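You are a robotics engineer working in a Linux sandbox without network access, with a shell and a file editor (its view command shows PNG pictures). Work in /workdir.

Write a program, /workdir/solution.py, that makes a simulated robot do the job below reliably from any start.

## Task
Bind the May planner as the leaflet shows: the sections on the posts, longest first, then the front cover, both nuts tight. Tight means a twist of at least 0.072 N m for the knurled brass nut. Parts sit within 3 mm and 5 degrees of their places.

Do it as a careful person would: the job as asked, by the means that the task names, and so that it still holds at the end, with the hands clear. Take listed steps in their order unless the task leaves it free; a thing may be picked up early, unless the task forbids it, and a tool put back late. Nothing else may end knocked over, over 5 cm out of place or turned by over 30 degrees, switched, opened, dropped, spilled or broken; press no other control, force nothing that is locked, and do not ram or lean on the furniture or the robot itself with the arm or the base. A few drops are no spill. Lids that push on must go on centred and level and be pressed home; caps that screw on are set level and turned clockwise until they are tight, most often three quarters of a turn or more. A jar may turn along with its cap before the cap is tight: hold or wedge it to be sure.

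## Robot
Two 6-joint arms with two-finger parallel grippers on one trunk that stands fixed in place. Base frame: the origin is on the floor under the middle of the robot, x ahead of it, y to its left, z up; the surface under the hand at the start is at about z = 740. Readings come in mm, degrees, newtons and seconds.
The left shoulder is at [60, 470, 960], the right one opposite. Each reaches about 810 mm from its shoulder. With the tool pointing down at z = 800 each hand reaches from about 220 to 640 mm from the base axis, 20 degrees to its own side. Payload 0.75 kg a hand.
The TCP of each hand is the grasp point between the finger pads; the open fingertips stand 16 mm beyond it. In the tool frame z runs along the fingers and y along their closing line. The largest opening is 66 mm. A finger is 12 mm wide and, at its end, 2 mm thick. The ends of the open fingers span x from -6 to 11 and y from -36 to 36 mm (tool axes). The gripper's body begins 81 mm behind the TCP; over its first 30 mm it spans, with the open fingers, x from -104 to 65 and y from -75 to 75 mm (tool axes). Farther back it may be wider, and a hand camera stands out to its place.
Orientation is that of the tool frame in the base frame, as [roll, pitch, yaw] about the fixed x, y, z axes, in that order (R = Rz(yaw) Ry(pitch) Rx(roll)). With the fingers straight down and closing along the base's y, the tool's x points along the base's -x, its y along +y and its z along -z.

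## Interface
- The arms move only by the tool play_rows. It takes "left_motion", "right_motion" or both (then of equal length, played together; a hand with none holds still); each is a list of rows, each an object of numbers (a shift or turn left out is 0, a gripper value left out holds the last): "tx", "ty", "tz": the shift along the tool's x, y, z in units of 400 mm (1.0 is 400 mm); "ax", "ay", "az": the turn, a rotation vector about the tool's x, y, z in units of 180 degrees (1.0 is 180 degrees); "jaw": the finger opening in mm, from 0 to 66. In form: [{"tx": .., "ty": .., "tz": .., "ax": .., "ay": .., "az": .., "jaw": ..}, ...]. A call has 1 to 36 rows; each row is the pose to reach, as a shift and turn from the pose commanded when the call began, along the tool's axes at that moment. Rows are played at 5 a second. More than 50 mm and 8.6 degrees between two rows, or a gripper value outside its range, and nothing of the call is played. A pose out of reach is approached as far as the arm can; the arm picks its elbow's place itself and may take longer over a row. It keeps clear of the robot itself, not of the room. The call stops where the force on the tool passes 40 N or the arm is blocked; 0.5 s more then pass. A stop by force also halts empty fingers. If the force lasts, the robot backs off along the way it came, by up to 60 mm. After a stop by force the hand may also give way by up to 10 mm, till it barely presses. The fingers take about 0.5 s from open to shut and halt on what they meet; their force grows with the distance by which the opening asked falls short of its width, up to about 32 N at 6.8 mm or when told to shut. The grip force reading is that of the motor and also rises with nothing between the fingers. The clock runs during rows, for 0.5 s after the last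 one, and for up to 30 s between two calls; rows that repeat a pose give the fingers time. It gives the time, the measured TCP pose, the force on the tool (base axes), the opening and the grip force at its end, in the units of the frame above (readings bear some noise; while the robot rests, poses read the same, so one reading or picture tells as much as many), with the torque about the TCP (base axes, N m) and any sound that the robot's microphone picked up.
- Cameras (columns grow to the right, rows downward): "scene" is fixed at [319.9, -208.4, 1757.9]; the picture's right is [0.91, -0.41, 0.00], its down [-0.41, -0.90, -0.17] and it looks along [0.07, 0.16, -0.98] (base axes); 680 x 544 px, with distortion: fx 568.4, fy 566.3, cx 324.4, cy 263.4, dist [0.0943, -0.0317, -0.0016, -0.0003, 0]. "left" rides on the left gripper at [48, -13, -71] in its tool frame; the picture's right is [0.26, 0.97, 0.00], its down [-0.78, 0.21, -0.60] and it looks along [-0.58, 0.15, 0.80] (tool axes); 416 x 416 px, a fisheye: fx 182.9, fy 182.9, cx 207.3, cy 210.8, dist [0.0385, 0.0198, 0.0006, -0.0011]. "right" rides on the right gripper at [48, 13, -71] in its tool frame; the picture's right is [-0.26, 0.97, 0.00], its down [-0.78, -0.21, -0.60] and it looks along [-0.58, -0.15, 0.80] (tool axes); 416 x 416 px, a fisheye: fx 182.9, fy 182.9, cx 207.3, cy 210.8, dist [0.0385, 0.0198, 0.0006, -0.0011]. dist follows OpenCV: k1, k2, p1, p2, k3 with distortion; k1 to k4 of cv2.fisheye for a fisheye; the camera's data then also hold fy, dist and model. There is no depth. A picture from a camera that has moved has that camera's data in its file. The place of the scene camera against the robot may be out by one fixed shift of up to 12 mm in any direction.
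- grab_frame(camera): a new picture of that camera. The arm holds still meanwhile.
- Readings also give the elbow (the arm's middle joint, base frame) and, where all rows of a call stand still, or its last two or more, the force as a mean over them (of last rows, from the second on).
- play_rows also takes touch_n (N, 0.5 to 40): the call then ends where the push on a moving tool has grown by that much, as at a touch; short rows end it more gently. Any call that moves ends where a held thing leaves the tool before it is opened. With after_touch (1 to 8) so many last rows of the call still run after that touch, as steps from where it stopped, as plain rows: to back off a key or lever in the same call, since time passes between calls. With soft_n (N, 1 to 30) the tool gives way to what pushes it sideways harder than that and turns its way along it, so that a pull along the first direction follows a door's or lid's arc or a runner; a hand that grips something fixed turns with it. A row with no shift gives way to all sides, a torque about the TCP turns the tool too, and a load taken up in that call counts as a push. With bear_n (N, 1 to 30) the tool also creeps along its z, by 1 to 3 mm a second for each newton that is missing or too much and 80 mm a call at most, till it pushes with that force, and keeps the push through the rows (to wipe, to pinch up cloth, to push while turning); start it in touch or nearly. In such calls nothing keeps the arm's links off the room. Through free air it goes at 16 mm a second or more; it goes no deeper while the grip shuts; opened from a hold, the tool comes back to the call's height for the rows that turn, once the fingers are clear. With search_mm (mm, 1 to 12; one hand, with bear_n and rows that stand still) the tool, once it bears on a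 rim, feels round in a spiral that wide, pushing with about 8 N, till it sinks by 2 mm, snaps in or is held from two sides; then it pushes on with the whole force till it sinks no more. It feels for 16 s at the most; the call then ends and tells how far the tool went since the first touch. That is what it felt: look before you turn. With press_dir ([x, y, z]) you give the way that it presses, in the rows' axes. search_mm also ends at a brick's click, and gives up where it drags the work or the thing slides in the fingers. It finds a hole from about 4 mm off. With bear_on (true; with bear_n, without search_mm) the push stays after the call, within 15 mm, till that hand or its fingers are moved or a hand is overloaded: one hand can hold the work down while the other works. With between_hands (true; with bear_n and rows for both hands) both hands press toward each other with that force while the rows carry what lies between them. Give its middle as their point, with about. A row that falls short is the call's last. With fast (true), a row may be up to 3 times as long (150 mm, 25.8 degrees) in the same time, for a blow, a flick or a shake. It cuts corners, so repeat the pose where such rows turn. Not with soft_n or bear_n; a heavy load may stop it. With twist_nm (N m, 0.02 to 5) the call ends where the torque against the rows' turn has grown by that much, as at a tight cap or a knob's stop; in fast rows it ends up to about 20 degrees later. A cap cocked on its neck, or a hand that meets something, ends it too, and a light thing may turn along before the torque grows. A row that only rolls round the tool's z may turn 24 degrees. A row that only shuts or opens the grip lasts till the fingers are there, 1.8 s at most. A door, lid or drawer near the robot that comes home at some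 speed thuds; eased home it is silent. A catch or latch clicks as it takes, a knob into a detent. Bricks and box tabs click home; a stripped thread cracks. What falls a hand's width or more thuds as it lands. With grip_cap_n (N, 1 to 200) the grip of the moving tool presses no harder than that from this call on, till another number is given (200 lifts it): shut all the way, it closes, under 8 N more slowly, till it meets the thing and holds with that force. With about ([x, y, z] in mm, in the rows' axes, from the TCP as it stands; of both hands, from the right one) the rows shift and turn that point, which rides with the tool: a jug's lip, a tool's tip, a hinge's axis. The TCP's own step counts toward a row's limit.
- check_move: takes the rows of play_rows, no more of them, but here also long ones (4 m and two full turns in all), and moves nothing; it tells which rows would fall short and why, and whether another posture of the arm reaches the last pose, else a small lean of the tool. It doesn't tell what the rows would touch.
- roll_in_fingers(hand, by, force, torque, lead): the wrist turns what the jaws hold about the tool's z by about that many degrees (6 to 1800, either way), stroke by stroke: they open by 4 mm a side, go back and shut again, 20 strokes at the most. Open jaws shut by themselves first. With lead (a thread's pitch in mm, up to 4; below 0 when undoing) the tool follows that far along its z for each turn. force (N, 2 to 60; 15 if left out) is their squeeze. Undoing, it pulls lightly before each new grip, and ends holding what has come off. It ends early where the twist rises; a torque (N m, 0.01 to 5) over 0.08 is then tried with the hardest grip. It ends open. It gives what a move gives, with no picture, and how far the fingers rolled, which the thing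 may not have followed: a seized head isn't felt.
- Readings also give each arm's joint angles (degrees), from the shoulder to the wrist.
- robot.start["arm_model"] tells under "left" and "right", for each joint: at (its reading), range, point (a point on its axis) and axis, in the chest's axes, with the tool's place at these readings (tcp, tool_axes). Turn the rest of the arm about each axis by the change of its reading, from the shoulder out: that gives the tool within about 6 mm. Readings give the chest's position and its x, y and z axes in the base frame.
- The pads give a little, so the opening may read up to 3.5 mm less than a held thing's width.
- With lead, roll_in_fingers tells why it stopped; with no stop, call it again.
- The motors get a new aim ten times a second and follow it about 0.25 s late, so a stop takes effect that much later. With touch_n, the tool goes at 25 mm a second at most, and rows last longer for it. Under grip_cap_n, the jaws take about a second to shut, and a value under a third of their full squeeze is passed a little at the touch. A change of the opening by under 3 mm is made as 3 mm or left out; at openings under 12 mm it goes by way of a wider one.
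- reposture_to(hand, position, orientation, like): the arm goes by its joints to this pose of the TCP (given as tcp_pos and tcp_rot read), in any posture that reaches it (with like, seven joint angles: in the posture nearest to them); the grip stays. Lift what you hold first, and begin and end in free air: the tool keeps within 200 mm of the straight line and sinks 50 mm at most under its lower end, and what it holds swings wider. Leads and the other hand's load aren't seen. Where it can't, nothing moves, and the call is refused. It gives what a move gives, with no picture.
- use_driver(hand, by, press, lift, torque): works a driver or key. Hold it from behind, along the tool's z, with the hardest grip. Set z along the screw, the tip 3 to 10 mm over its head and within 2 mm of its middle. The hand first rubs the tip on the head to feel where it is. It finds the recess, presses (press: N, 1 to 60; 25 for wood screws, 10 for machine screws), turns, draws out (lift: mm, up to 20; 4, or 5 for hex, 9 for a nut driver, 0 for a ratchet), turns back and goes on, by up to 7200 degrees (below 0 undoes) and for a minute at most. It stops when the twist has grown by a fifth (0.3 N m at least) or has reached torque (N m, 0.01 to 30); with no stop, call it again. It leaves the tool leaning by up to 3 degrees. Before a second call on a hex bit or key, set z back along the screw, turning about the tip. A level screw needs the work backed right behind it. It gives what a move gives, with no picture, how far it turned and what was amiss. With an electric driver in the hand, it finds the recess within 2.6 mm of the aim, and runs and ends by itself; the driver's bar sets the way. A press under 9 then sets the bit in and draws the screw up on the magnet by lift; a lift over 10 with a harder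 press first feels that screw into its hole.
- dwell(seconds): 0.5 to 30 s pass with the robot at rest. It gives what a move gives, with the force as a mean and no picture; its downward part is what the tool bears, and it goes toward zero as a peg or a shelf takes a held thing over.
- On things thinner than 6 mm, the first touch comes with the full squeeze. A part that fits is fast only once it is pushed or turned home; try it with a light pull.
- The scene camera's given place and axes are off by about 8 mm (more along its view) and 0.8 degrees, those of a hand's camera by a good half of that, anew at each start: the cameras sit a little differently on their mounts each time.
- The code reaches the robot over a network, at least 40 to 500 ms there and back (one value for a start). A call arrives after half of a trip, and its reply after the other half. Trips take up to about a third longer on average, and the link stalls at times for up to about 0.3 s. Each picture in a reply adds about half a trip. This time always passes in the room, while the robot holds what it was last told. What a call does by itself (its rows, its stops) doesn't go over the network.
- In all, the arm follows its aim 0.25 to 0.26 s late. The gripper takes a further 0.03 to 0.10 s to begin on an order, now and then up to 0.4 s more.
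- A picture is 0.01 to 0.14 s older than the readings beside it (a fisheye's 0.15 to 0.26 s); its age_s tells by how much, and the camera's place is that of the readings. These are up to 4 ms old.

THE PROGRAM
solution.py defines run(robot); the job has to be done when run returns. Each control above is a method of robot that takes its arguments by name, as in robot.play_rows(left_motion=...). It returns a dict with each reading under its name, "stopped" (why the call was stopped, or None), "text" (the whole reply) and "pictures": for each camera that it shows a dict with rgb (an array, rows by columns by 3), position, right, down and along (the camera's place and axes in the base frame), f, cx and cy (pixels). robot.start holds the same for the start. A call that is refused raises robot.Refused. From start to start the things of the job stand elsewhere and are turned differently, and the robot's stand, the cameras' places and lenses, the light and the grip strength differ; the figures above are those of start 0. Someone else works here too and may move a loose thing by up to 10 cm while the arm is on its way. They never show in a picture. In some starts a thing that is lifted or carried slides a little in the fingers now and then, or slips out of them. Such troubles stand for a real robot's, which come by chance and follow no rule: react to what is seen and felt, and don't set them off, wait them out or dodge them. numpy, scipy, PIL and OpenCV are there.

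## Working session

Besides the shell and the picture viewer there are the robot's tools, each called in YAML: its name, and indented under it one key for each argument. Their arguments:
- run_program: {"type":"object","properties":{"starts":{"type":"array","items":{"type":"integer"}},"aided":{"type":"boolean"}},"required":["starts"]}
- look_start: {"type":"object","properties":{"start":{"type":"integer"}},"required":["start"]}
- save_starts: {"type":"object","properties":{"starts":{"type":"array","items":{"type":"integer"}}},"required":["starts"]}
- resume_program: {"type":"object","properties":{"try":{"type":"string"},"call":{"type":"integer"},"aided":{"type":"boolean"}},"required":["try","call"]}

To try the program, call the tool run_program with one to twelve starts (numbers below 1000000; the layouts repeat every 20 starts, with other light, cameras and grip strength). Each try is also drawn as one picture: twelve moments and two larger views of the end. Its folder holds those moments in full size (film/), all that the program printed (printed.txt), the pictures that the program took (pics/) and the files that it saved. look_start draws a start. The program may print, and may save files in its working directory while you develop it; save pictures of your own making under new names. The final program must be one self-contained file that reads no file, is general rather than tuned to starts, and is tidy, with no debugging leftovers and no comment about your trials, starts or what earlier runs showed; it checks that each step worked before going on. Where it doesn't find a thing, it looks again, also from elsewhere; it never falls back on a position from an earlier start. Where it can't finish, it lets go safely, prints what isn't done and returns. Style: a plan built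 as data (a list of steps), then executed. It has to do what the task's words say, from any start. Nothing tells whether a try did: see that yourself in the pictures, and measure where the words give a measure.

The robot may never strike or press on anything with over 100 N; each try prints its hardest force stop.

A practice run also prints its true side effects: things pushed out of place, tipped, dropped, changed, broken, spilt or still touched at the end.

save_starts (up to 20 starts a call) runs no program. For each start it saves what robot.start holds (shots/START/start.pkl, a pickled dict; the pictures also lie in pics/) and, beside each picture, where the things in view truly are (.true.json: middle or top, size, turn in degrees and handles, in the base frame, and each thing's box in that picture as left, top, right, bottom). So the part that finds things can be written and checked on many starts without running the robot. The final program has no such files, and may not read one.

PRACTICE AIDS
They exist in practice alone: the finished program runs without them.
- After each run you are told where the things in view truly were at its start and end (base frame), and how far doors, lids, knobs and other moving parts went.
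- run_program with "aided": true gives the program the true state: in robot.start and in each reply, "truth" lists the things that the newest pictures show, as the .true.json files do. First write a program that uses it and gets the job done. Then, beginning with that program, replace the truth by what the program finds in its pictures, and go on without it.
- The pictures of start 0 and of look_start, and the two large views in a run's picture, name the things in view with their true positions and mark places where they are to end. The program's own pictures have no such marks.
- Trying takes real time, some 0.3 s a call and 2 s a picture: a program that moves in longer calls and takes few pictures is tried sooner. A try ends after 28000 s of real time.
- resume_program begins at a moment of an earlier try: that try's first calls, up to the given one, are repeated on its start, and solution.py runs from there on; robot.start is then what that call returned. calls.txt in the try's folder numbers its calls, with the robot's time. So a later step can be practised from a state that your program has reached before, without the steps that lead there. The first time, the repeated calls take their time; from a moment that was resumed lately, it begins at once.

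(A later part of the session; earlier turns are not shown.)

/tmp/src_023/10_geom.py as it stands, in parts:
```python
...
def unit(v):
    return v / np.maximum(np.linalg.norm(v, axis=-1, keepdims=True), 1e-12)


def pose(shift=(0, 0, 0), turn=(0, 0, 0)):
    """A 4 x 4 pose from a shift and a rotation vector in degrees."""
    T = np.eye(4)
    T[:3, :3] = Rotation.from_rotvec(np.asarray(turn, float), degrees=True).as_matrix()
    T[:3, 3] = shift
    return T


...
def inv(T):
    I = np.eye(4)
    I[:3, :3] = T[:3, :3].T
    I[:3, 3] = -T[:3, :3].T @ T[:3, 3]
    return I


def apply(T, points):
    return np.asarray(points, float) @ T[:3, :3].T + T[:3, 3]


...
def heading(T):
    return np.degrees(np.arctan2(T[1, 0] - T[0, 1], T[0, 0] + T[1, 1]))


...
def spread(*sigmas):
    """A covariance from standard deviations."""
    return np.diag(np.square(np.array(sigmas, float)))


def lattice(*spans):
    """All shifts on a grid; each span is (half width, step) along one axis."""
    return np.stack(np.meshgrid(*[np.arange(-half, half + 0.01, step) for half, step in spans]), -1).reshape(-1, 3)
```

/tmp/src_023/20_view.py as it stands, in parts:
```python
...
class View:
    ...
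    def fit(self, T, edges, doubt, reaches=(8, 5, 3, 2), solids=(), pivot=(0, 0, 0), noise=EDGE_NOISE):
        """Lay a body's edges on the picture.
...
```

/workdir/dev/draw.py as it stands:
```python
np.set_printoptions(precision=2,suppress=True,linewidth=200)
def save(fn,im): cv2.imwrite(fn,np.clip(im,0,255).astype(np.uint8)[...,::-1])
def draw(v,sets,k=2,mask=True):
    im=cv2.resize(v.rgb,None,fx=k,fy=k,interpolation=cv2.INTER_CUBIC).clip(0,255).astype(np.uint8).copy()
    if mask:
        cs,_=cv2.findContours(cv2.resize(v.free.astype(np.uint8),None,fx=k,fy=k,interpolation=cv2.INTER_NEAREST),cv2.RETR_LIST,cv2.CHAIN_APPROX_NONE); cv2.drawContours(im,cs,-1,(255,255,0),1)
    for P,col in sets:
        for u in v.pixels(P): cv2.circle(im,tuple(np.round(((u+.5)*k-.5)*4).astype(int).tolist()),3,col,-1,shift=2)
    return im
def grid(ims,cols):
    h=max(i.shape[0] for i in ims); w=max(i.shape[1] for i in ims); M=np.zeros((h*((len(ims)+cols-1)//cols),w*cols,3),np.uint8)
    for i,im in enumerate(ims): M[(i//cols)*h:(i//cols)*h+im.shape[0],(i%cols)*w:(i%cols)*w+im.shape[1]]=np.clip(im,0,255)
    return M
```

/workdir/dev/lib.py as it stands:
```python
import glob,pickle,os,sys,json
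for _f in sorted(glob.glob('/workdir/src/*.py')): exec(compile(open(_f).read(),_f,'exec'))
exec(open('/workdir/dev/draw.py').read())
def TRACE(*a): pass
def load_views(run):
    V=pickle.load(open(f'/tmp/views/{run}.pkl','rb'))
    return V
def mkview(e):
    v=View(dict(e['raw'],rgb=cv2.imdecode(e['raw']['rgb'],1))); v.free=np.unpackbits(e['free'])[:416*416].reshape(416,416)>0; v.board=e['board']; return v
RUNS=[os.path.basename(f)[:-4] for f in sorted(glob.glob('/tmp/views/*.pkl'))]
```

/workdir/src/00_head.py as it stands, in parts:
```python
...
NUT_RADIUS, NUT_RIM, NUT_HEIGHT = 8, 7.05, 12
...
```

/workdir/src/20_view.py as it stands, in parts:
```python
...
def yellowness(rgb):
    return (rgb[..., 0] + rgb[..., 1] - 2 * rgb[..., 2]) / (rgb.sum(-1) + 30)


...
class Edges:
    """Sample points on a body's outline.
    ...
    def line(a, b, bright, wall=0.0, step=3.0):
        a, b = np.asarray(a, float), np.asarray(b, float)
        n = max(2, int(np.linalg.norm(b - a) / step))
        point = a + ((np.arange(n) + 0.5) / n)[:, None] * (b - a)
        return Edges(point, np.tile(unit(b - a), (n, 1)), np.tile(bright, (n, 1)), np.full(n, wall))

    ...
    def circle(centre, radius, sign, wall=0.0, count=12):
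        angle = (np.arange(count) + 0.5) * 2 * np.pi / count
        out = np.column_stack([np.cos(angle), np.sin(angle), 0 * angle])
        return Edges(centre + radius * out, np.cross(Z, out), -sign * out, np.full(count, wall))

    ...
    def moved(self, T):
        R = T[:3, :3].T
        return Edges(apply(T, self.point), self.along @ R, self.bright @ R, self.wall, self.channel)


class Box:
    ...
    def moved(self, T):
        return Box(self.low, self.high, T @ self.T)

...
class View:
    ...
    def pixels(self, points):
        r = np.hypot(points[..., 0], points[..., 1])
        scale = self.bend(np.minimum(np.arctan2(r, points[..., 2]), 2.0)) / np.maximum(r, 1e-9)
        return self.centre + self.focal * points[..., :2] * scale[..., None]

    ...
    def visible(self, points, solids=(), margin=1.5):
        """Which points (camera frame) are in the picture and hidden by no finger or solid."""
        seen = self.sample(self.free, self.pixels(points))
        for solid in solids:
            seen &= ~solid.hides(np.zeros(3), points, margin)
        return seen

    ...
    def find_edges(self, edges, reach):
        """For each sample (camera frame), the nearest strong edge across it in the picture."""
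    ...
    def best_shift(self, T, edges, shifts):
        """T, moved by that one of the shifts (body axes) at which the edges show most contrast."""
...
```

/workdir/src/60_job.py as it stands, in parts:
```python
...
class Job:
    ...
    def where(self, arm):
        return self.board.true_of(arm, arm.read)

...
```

View /tmp/m.png

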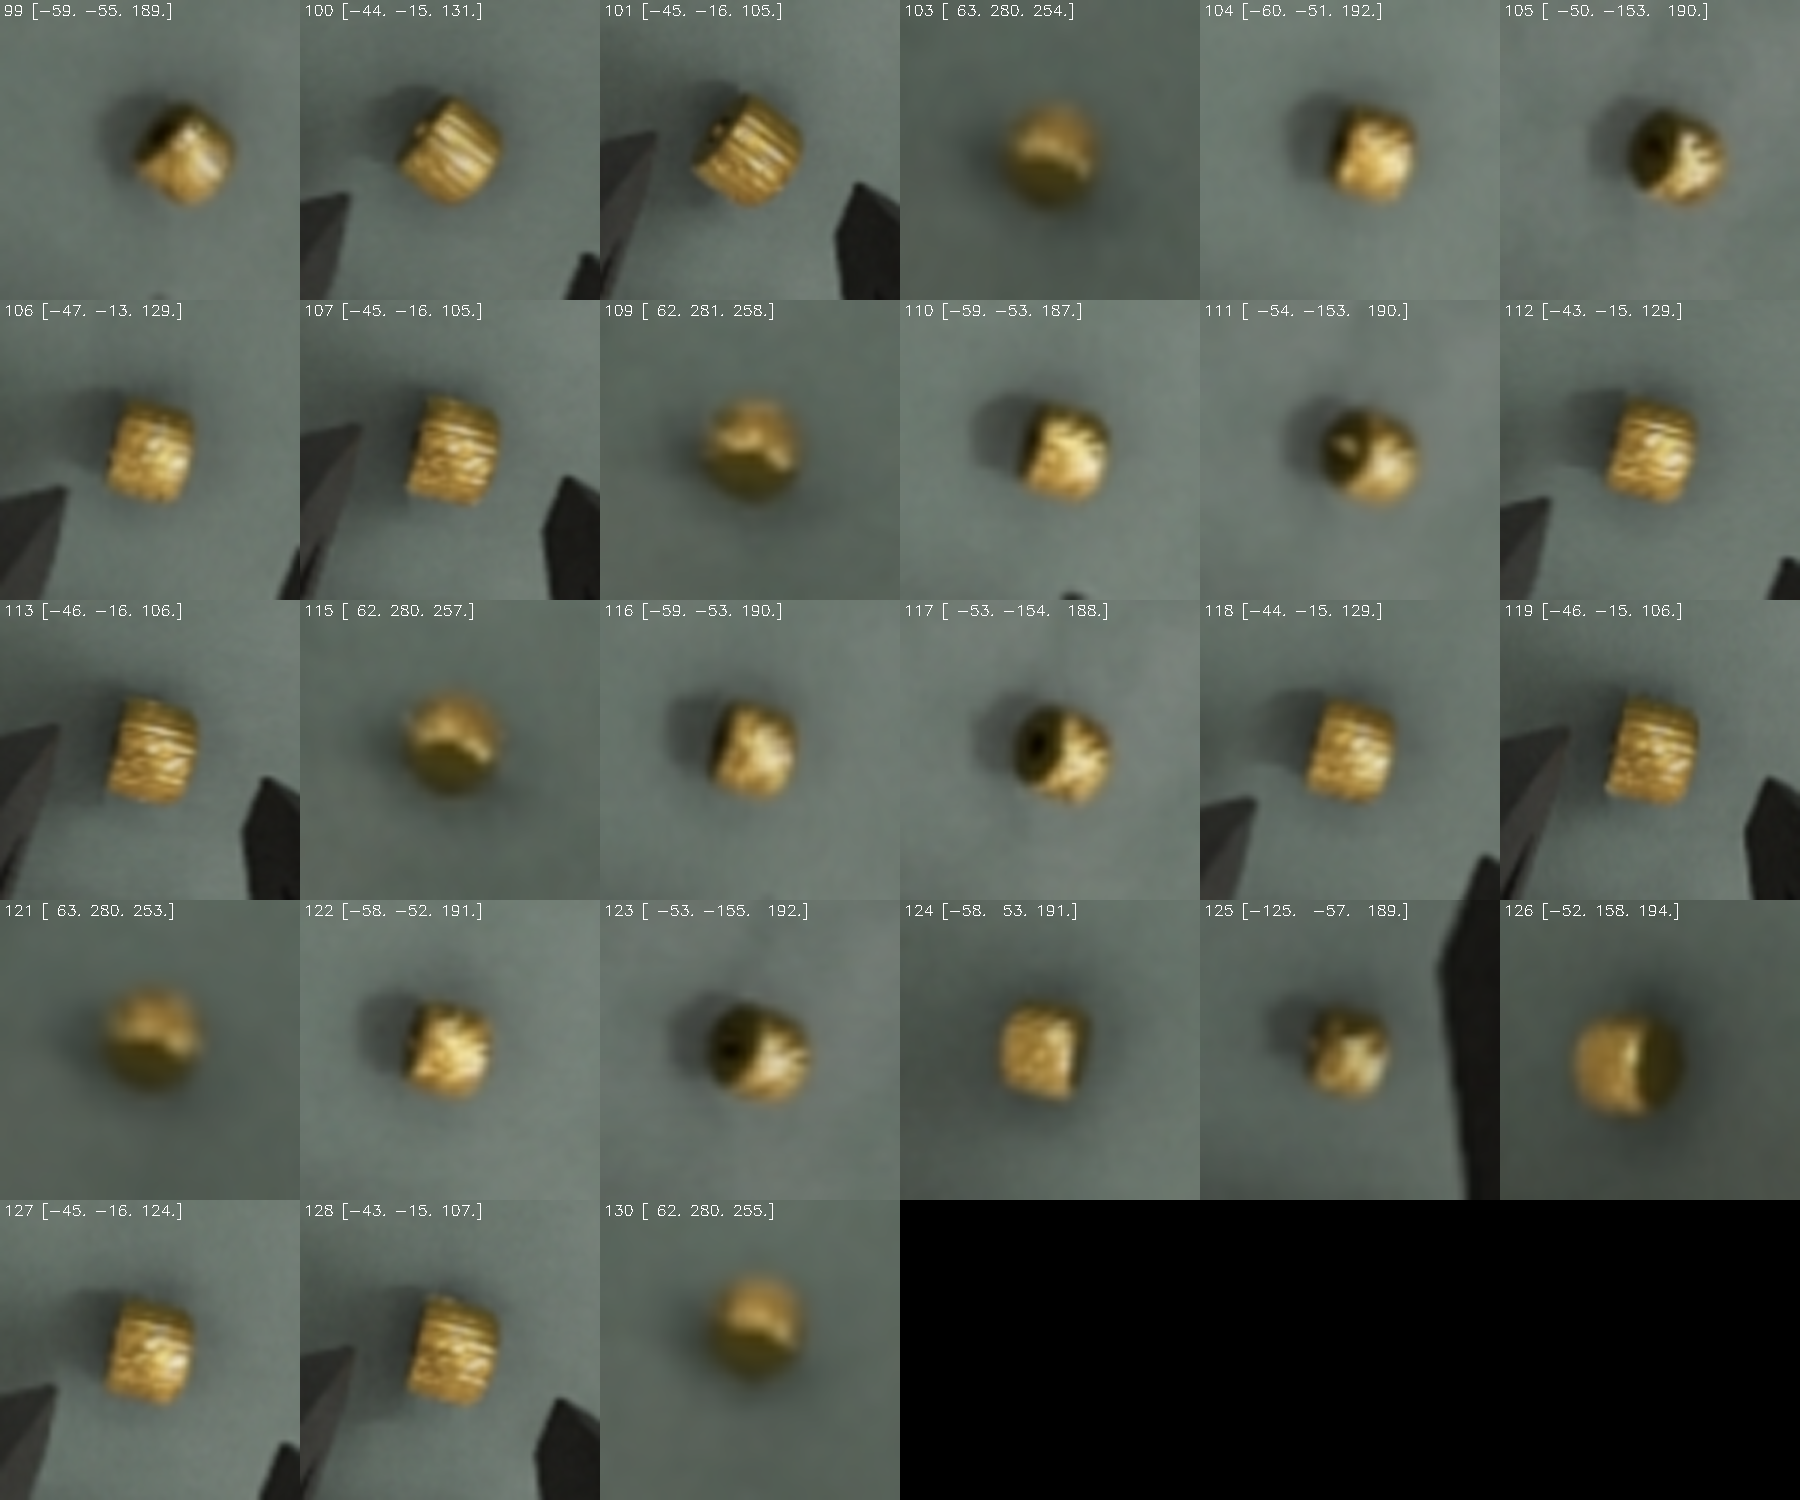

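```bash
cd /workdir && cat > /tmp/n1.py <<'EOF'
exec(open('/workdir/dev/lib.py').read())
import time
STANDING=pose(NUT_HEIGHT*Z); LYING=pose((NUT_HEIGHT/2,0,NUT_RIM),90*Y)
def outline(T):
    eye, edges = inv(T)[:3, 3], Edges(channel="brass")
    for z, end_shows in ((0, eye[2] > 0), (-NUT_HEIGHT, eye[2] < -NUT_HEIGHT)):
        rim = Edges.circle((0, 0, z), NUT_RIM, 1, count=36)
        edges += rim[(((eye - rim.point) * rim.bright).sum(1) < 0) != end_shows]
    out, aside = unit(eye * (1, 1, 0)), max(NUT_RIM, np.hypot(*eye[:2]))
    for side in (-1, 1):
        edge = apply(pose(turn=side * np.degrees(np.arccos(NUT_RIM / aside)) * Z), NUT_RIM * out)
        edges += Edges.line(edge, edge - NUT_HEIGHT * Z, Z, step=1.2 * np.linalg.norm(eye) / aside)
    edges.bright = unit(-NUT_HEIGHT / 2 * Z - edges.point)
    return edges
def fits(view, place, d=3):
    out=[]
    for stance,yaw in [(STANDING,0)]+[(LYING,y) for y in range(-45,135,15)]:
        g=view.board@pose(place,yaw*Z); e=outline(g@stance).moved(stance)
        s=view.best_shift(g,e,lattice((2*d,1),(2*d,1),(0,1)))
        f=view.fit(s,e,spread(d,d,1,.1,.1,6),(3,2,2),noise=NOISE)
        # chi2 style score
        ee=e.moved(f.T); ee=ee[view.visible(ee.point)]; found,normal,hit=view.find_edges(ee,2); r=((view.pixels(ee.point)-found)*normal).sum(1)
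        out.append((f,stance is LYING,np.mean(np.where(hit,np.minimum(abs(r),1),1)) if len(ee) else 1))
    return out
NOISE=0.45
if __name__=='__main__':
  for run_ in RUNS:
    for e in load_views(run_):
        nf=[f for f in e['fits'] if f[0]=='nutfit']
        if nf and e['jaw']>20:
            v=mkview(e); P=apply(inv(v.board)@nf[0][1],(0,0,-6))*(1,1,0); s=f"{run_} {e['n']} d{np.linalg.norm(nf[0][1][:3,3]):.0f}"
            for ch in (0,1):
                if ch: v.channels['brass']=(200*yellowness(cv2.GaussianBlur(v.rgb,(0,0),.6))+20).astype(np.float32)
                F=fits(v,P); a=F[0]; b=min(F[1:],key=lambda f:f[2])
                s+=f" | S {a[0].used}/{a[0].seen} {a[2]:.2f} L {b[0].used}/{b[0].seen} {b[2]:.2f} yaw {heading(inv(v.board)@b[0].T):4.0f} {'LYING' if b[2]<a[2] else '     '}"
            print(s)
EOF
time python /tmp/n1.py | awk 'NR%2==0 || /start35/' | cut -c1-150
```

```text
020_start10 83 d117 | S 44/44 0.35 L 40/52 0.55 yaw   15       | S 37/44 0.42 L 38/52 0.59 yaw   -0      
020_start10 89 d118 | S 44/44 0.29 L 38/52 0.58 yaw   15       | S 35/44 0.44 L 35/52 0.60 yaw   -1      
020_start2 84 d114 | S 44/44 0.27 L 37/52 0.57 yaw    2       | S 34/44 0.46 L 31/52 0.62 yaw   -0      
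020_start2 91 d110 | S 44/44 0.29 L 43/52 0.54 yaw   16       | S 34/44 0.47 L 33/52 0.59 yaw   -1      
020_start4 85 d113 | S 43/44 0.39 L 37/52 0.57 yaw   -2       | S 35/44 0.49 L 32/52 0.60 yaw   14      
020_start4 93 d112 | S 44/44 0.24 L 41/52 0.56 yaw   16       | S 36/44 0.47 L 36/52 0.54 yaw    3      
020_start5 80 d107 | S 41/44 0.34 L 41/52 0.58 yaw    4       | S 37/44 0.42 L 36/52 0.60 yaw    1      
020_start5 86 d107 | S 44/44 0.31 L 41/52 0.54 yaw    4       | S 37/44 0.43 L 34/52 0.57 yaw   27      
020_start7 87 d112 | S 44/44 0.26 L 42/52 0.53 yaw   17       | S 37/44 0.45 L 34/52 0.56 yaw   15      
020_start7 95 d112 | S 44/44 0.27 L 40/52 0.59 yaw   16       | S 36/44 0.40 L 39/52 0.60 yaw    1      
020_start7 103 d114 | S 44/44 0.26 L 42/52 0.57 yaw    5       | S 37/44 0.37 L 35/52 0.59 yaw   15      
020_start7 112 d109 | S 43/44 0.27 L 42/52 0.60 yaw   16       | S 38/44 0.39 L 35/52 0.59 yaw   29      
020_start8 88 d108 | S 44/44 0.27 L 40/52 0.57 yaw   15       | S 36/44 0.46 L 34/52 0.57 yaw   14      
020_start8 94 d107 | S 44/44 0.25 L 41/52 0.56 yaw    5       | S 36/44 0.40 L 40/52 0.61 yaw    2      
020_start9 97 d109 | S 42/44 0.32 L 36/54 0.62 yaw   18       | S 35/44 0.46 L 35/54 0.64 yaw   18      
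020_start9 103 d107 | S 43/44 0.34 L 37/52 0.63 yaw   27       | S 34/44 0.47 L 37/54 0.65 yaw   43      
021_start1 85 d118 | S 40/44 0.34 L 34/52 0.57 yaw   32       | S 33/44 0.50 L 32/54 0.57 yaw   44      
021_start1 93 d118 | S 44/44 0.22 L 41/52 0.55 yaw   13       | S 35/44 0.50 L 35/52 0.56 yaw    1      
021_start11 100 d119 | S 44/44 0.18 L 44/52 0.54 yaw   13       | S 34/44 0.45 L 35/54 0.60 yaw   43      
021_start11 107 d118 | S 43/44 0.20 L 41/52 0.54 yaw   12       | S 34/44 0.52 L 36/54 0.58 yaw  -13      
021_start18 83 d104 | S 43/44 0.41 L 33/52 0.63 yaw   15       | S 30/44 0.65 L 29/52 0.65 yaw   -1 LYING
021_start18 91 d103 | S 44/44 0.31 L 38/52 0.64 yaw   15       | S 36/44 0.42 L 30/52 0.65 yaw   14      
021_start3 101 d104 | S 44/44 0.26 L 36/54 0.65 yaw   28       | S 33/44 0.50 L 34/54 0.63 yaw   30      
021_start3 109 d107 | S 39/44 0.37 L 38/54 0.67 yaw   14       | S 36/44 0.48 L 31/54 0.68 yaw   60      
021_start6 79 d113 | S 32/44 0.75 L 36/52 0.62 yaw    0 LYING | S 17/44 0.69 L 32/52 0.59 yaw   15 LYING
021_start6 84 d111 | S 44/44 0.26 L 40/52 0.60 yaw    0       | S 35/44 0.50 L 33/54 0.58 yaw  -12      
021_start6 92 d111 | S 44/44 0.24 L 40/52 0.57 yaw   15       | S 34/44 0.49 L 33/52 0.61 yaw    2      
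021_start8 85 d109 | S 44/44 0.30 L 39/52 0.58 yaw    5       | S 32/44 0.49 L 31/52 0.58 yaw   17      
021_start8 93 d110 | S 44/44 0.26 L 39/52 0.54 yaw   16       | S 35/44 0.40 L 35/52 0.61 yaw   27      
021_start9 98 d110 | S 42/42 0.38 L 38/54 0.63 yaw   25       | S 32/42 0.45 L 34/54 0.68 yaw   29      
021_start9 106 d108 | S 39/44 0.37 L 39/54 0.64 yaw    4       | S 36/44 0.45 L 35/54 0.63 yaw   15      
023_start20 83 d104 | S 44/44 0.25 L 41/54 0.64 yaw   -2       | S 35/44 0.41 L 29/54 0.65 yaw   30      
023_start20 89 d103 | S 41/44 0.37 L 33/54 0.64 yaw   71       | S 36/44 0.43 L 31/54 0.69 yaw   74      
023_start23 88 d107 | S 43/44 0.35 L 39/52 0.57 yaw   15       | S 32/44 0.54 L 29/52 0.60 yaw   14      
023_start23 96 d107 | S 41/44 0.36 L 37/52 0.60 yaw    0       | S 35/44 0.45 L 34/54 0.58 yaw  -13      
023_start26 82 d100 | S 44/44 0.30 L 39/52 0.62 yaw    1       | S 29/44 0.62 L 33/52 0.66 yaw    0      
023_start26 94 d101 | S 44/44 0.28 L 35/52 0.59 yaw    5       | S 34/44 0.50 L 37/52 0.62 yaw    1      
023_start27 83 d108 | S 44/46 0.33 L 40/52 0.50 yaw   14       | S 31/46 0.56 L 35/52 0.57 yaw   19      
023_start27 90 d107 | S 45/46 0.26 L 41/52 0.55 yaw    0       | S 36/46 0.42 L 38/52 0.57 yaw  -10      
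023_start29 85 d95 | S 41/44 0.34 L 40/52 0.60 yaw   11       | S 33/44 0.53 L 30/52 0.63 yaw   16      
023_start29 91 d98 | S 42/44 0.31 L 35/52 0.61 yaw   14       | S 34/44 0.60 L 30/54 0.66 yaw   59      
023_start32 92 d111 | S 41/44 0.37 L 33/52 0.60 yaw   29       | S 35/44 0.44 L 33/52 0.58 yaw    5      
023_start32 99 d107 | S 44/44 0.30 L 37/52 0.62 yaw   31       | S 34/44 0.44 L 36/54 0.66 yaw   44      
023_start33 114 d111 | S 44/44 0.28 L 35/52 0.56 yaw   10       | S 36/44 0.42 L 35/52 0.62 yaw   13      
023_start33 124 d110 | S 44/44 0.21 L 37/52 0.59 yaw   11       | S 33/44 0.56 L 30/54 0.61 yaw   48      
023_start33 133 d112 | S 43/44 0.28 L 38/52 0.56 yaw   11       | S 34/44 0.41 L 37/54 0.63 yaw  -28      
023_start34 84 d93 | S 40/44 0.35 L 33/52 0.67 yaw   14       | S 34/44 0.50 L 32/52 0.65 yaw   14      
023_start34 90 d93 | S 41/44 0.32 L 28/54 0.67 yaw  -25       | S 33/44 0.48 L 31/52 0.67 yaw   13      
023_start34 97 d92 | S 38/44 0.36 L 28/54 0.67 yaw  -27       | S 32/44 0.49 L 29/52 0.69 yaw   14      
023_start35 86 d129 | S 42/42 0.25 L 36/54 0.60 yaw  -33       | S 35/42 0.40 L 36/54 0.66 yaw  -14      
023_start35 87 d110 | S 44/44 0.27 L 36/52 0.62 yaw   16       | S 36/44 0.40 L 36/54 0.66 yaw   42      
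023_start35 94 d130 | S 42/42 0.26 L 41/54 0.61 yaw   16       | S 34/42 0.45 L 37/54 0.62 yaw  -14      
023_start35 95 d109 | S 40/44 0.39 L 39/52 0.62 yaw   18       | S 36/44 0.47 L 33/52 0.60 yaw   15      
023_start35 100 d133 | S 30/42 0.60 L 40/54 0.55 yaw  -17 LYING | S 30/42 0.54 L 43/54 0.48 yaw   63 LYING
023_start35 101 d109 | S 31/44 0.60 L 44/54 0.49 yaw  -18 LYING | S 28/44 0.56 L 39/54 0.49 yaw   64 LYING
023_start35 106 d133 | S 34/42 0.57 L 40/54 0.42 yaw   89 LYING | S 38/42 0.45 L 47/54 0.37 yaw   -1 LYING
023_start35 107 d110 | S 27/44 0.70 L 35/52 0.55 yaw   -1 LYING | S 32/44 0.66 L 46/52 0.42 yaw   -0 LYING
023_start35 112 d132 | S 31/42 0.58 L 41/54 0.42 yaw   91 LYING | S 37/42 0.45 L 49/54 0.41 yaw    1 LYING
023_start35 113 d111 | S 26/44 0.70 L 40/52 0.39 yaw   89 LYING | S 35/44 0.66 L 44/52 0.40 yaw   -1 LYING
023_start35 118 d132 | S 35/42 0.58 L 41/54 0.43 yaw   92 LYING | S 38/42 0.44 L 49/54 0.40 yaw    0 LYING
023_start35 119 d111 | S 29/44 0.69 L 41/52 0.40 yaw   90 LYING | S 35/44 0.61 L 47/52 0.34 yaw    1 LYING
023_start35 127 d127 | S 35/42 0.62 L 44/54 0.42 yaw   92 LYING | S 38/42 0.49 L 48/54 0.39 yaw   -0 LYING
023_start35 128 d111 | S 27/44 0.70 L 40/52 0.41 yaw   90 LYING | S 32/44 0.60 L 47/54 0.36 yaw    1 LYING
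023_start39 84 d104 | S 44/44 0.27 L 36/52 0.61 yaw   28       | S 34/44 0.45 L 34/52 0.61 yaw   -0      
023_start39 90 d103 | S 43/44 0.21 L 37/54 0.63 yaw    3       | S 38/44 0.41 L 33/54 0.66 yaw   -0      
real	0m22.288s
user	0m22.006s
sys	0m0.315s
```

```bash
cd /workdir && grep -n "/7[6-9]\]\|/8[0-4]\]" runs/021_start6/dbg.txt | grep -v "  low" | cut -c1-170 | head -30; cat > /tmp/n2.py <<'EOF'
exec(open('/workdir/dev/lib.py').read())
ims=[]
for run_ in RUNS:
  k=0
  for e in load_views(run_):
    nf=[f for f in e['fits'] if f[0]=='nutfit']
    if nf and e['jaw']>20:
        k+=1
        if k%2 or (k>2 and run_!='021_start6'): continue
        v=mkview(e); T=nf[0][1]; uv=v.pixels(apply(T,(0,0,-6))); r=24
        c=cv2.getRectSubPix(v.rgb,(2*r,2*r),tuple(map(float,uv))); c=cv2.resize(c,(192,192),interpolation=cv2.INTER_CUBIC).clip(0,255).astype(np.uint8).copy()
        cv2.putText(c,f"{run_} {e['n']}",(3,15),0,.5,(255,255,255)); ims.append(c)
save('/tmp/m.png',grid(ims,7))
EOF
python /tmp/n2.py
```

```text
368:[399/76] track left 134/153 0.11 at [ -0. 379. 174.] inn [-6.7  0.6 -4.5 -0.2 -0.2 -0. ] sig [0.5 0.3 0.2]
369:[399/76] track right 135/151 0.17 at [   1. -386.  176.] inn [-1.8  1.5 -3.2 -0.1  0.1 -0.1] sig [0.6 0.3 0.3]
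370:[399/76] board [394.3  78.9 752.9   0.    0.   -0.4]
371:[399/76] step screw the first nut tight
372:[401/77] track left 119/138 0.24 at [-46.  26. 127.] inn [  5.3 -11.9   6.3   0.5   1.5  -0.5] sig [0.5 0.8 0.4]
373:[401/77] nut? [-58. -45.   6.] [-58.41 -44.59  11.22] 34 36 0.4402750966192294 0.27182135
374:[401/77] nut? [ -32. -220.    6.] [ -26.29 -222.97   12.86] 16 36 0.4937804220421128 0.2213871
375:[401/77] nut? [ 120. -297.    6.] [ 116.45 -302.37   12.66] 18 36 0.2629972583681939 0.21545629
376:[401/77] nut? [  33. -219.    6.] [  30.46 -222.88   12.98] 18 36 0.3163155720207618 0.19862525
377:[401/77] nut? [-45. 294.   6.] [-42.29 291.14  10.87] 13 36 0.4219602859637049 0.18701081
378:[401/77] nut? [-139.  294.    6.] [-141.99  292.4    10.92] 17 36 0.27668749972855006 0.15355733
379:[403/78] track left 64/81 0.34 at [-56. -46.  64.] inn [ 0.7 -1.6  3.1 -0.2  1.4 -0.2] sig [0.5 1.3 0.5]
380:[403/78] nutfit left 36/36 0.62 inn [ 4.5  2.3  0.1 -0.   0.  -0. ] sig [0.2 0.2 0.3 0.1 0.1 0.1]
381:[405/79] track left 34/38 0.40 at [-53. -43.  36.] inn [-0.8  0.1 -1.2  0.1  0.   0.3] sig [0.9 1.5 0.7]
382:[405/79] track left 34/39 0.25 at [-61. -45.  34.] inn [-9.6 -1.8 -3.7  0.1 -1.3  0.7] sig [10.2 13.8  3.4]
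383:[405/79] nutfit left 26/36 0.68 inn [ 1.2  1.1  0.1  0.   0.  -0. ] sig [0.2 0.2 0.3 0.1 0.1 0.1]
392:[413/79] SETBACK the fingers didn't reach the board beside the nut
393:[424/81] track left 119/137 0.12 at [-11. 389. 167.] inn [-12.4  -8.5  -3.   -0.1  -1.3   0.2] sig [5.8 0.3 0.3]
394:[424/81] track right 131/146 0.14 at [  -3. -374.  175.] inn [-2.9 -8.1 -3.3 -0.2 -0.3  0.4] sig [0.6 0.3 0.2]
395:[424/81] board [397.6  78.2 752.2   0.    0.   -0.7]
396:[426/82] track left 124/144 0.25 at [-40.  27. 126.] inn [  9.1 -12.    5.1   1.7   2.   -0.3] sig [0.4 0.8 0.3]
397:[426/82] nut? [-58. -45.   6.] [-58.27 -45.2   11.35] 36 36 0.5446844662621987 0.27008843
398:[426/82] nut? [ 117. -297.    6.] [ 115.82 -302.69   12.55] 20 28 0.3171605169056038 0.21408258
399:[426/82] nut? [  47. -219.    6.] [  54.23 -215.53   11.39] 14 36 0.5082306403036007 0.20690535
400:[426/82] nut? [  33. -219.    6.] [  30.   -222.74   13.03] 18 36 0.32854849502338573 0.20374021
401:[426/82] nut? [ -28. -219.    6.] [ -26.62 -215.97   11.14] 16 36 0.3521886937400416 0.19943765
402:[426/82] nut? [-46. 293.   6.] [-51.03 291.38  10.66] 14 36 0.57648191031541 0.1831453
403:[426/82] nut? [-31. 293.   6.] [-26.87 290.62  11.05] 16 36 0.3782562610514728 0.18257086
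404:[426/82] nut? [-130.  294.    6.] [-127.17  298.28   12.81] 16 36 0.45911118701357284 0.16209921
405:[428/83] track left 67/83 0.16 at [-61. -45.  62.] inn [-4.4  1.1 -0.8 -0.1 -0.1 -0.1] sig [0.7 1.3 0.6]
```

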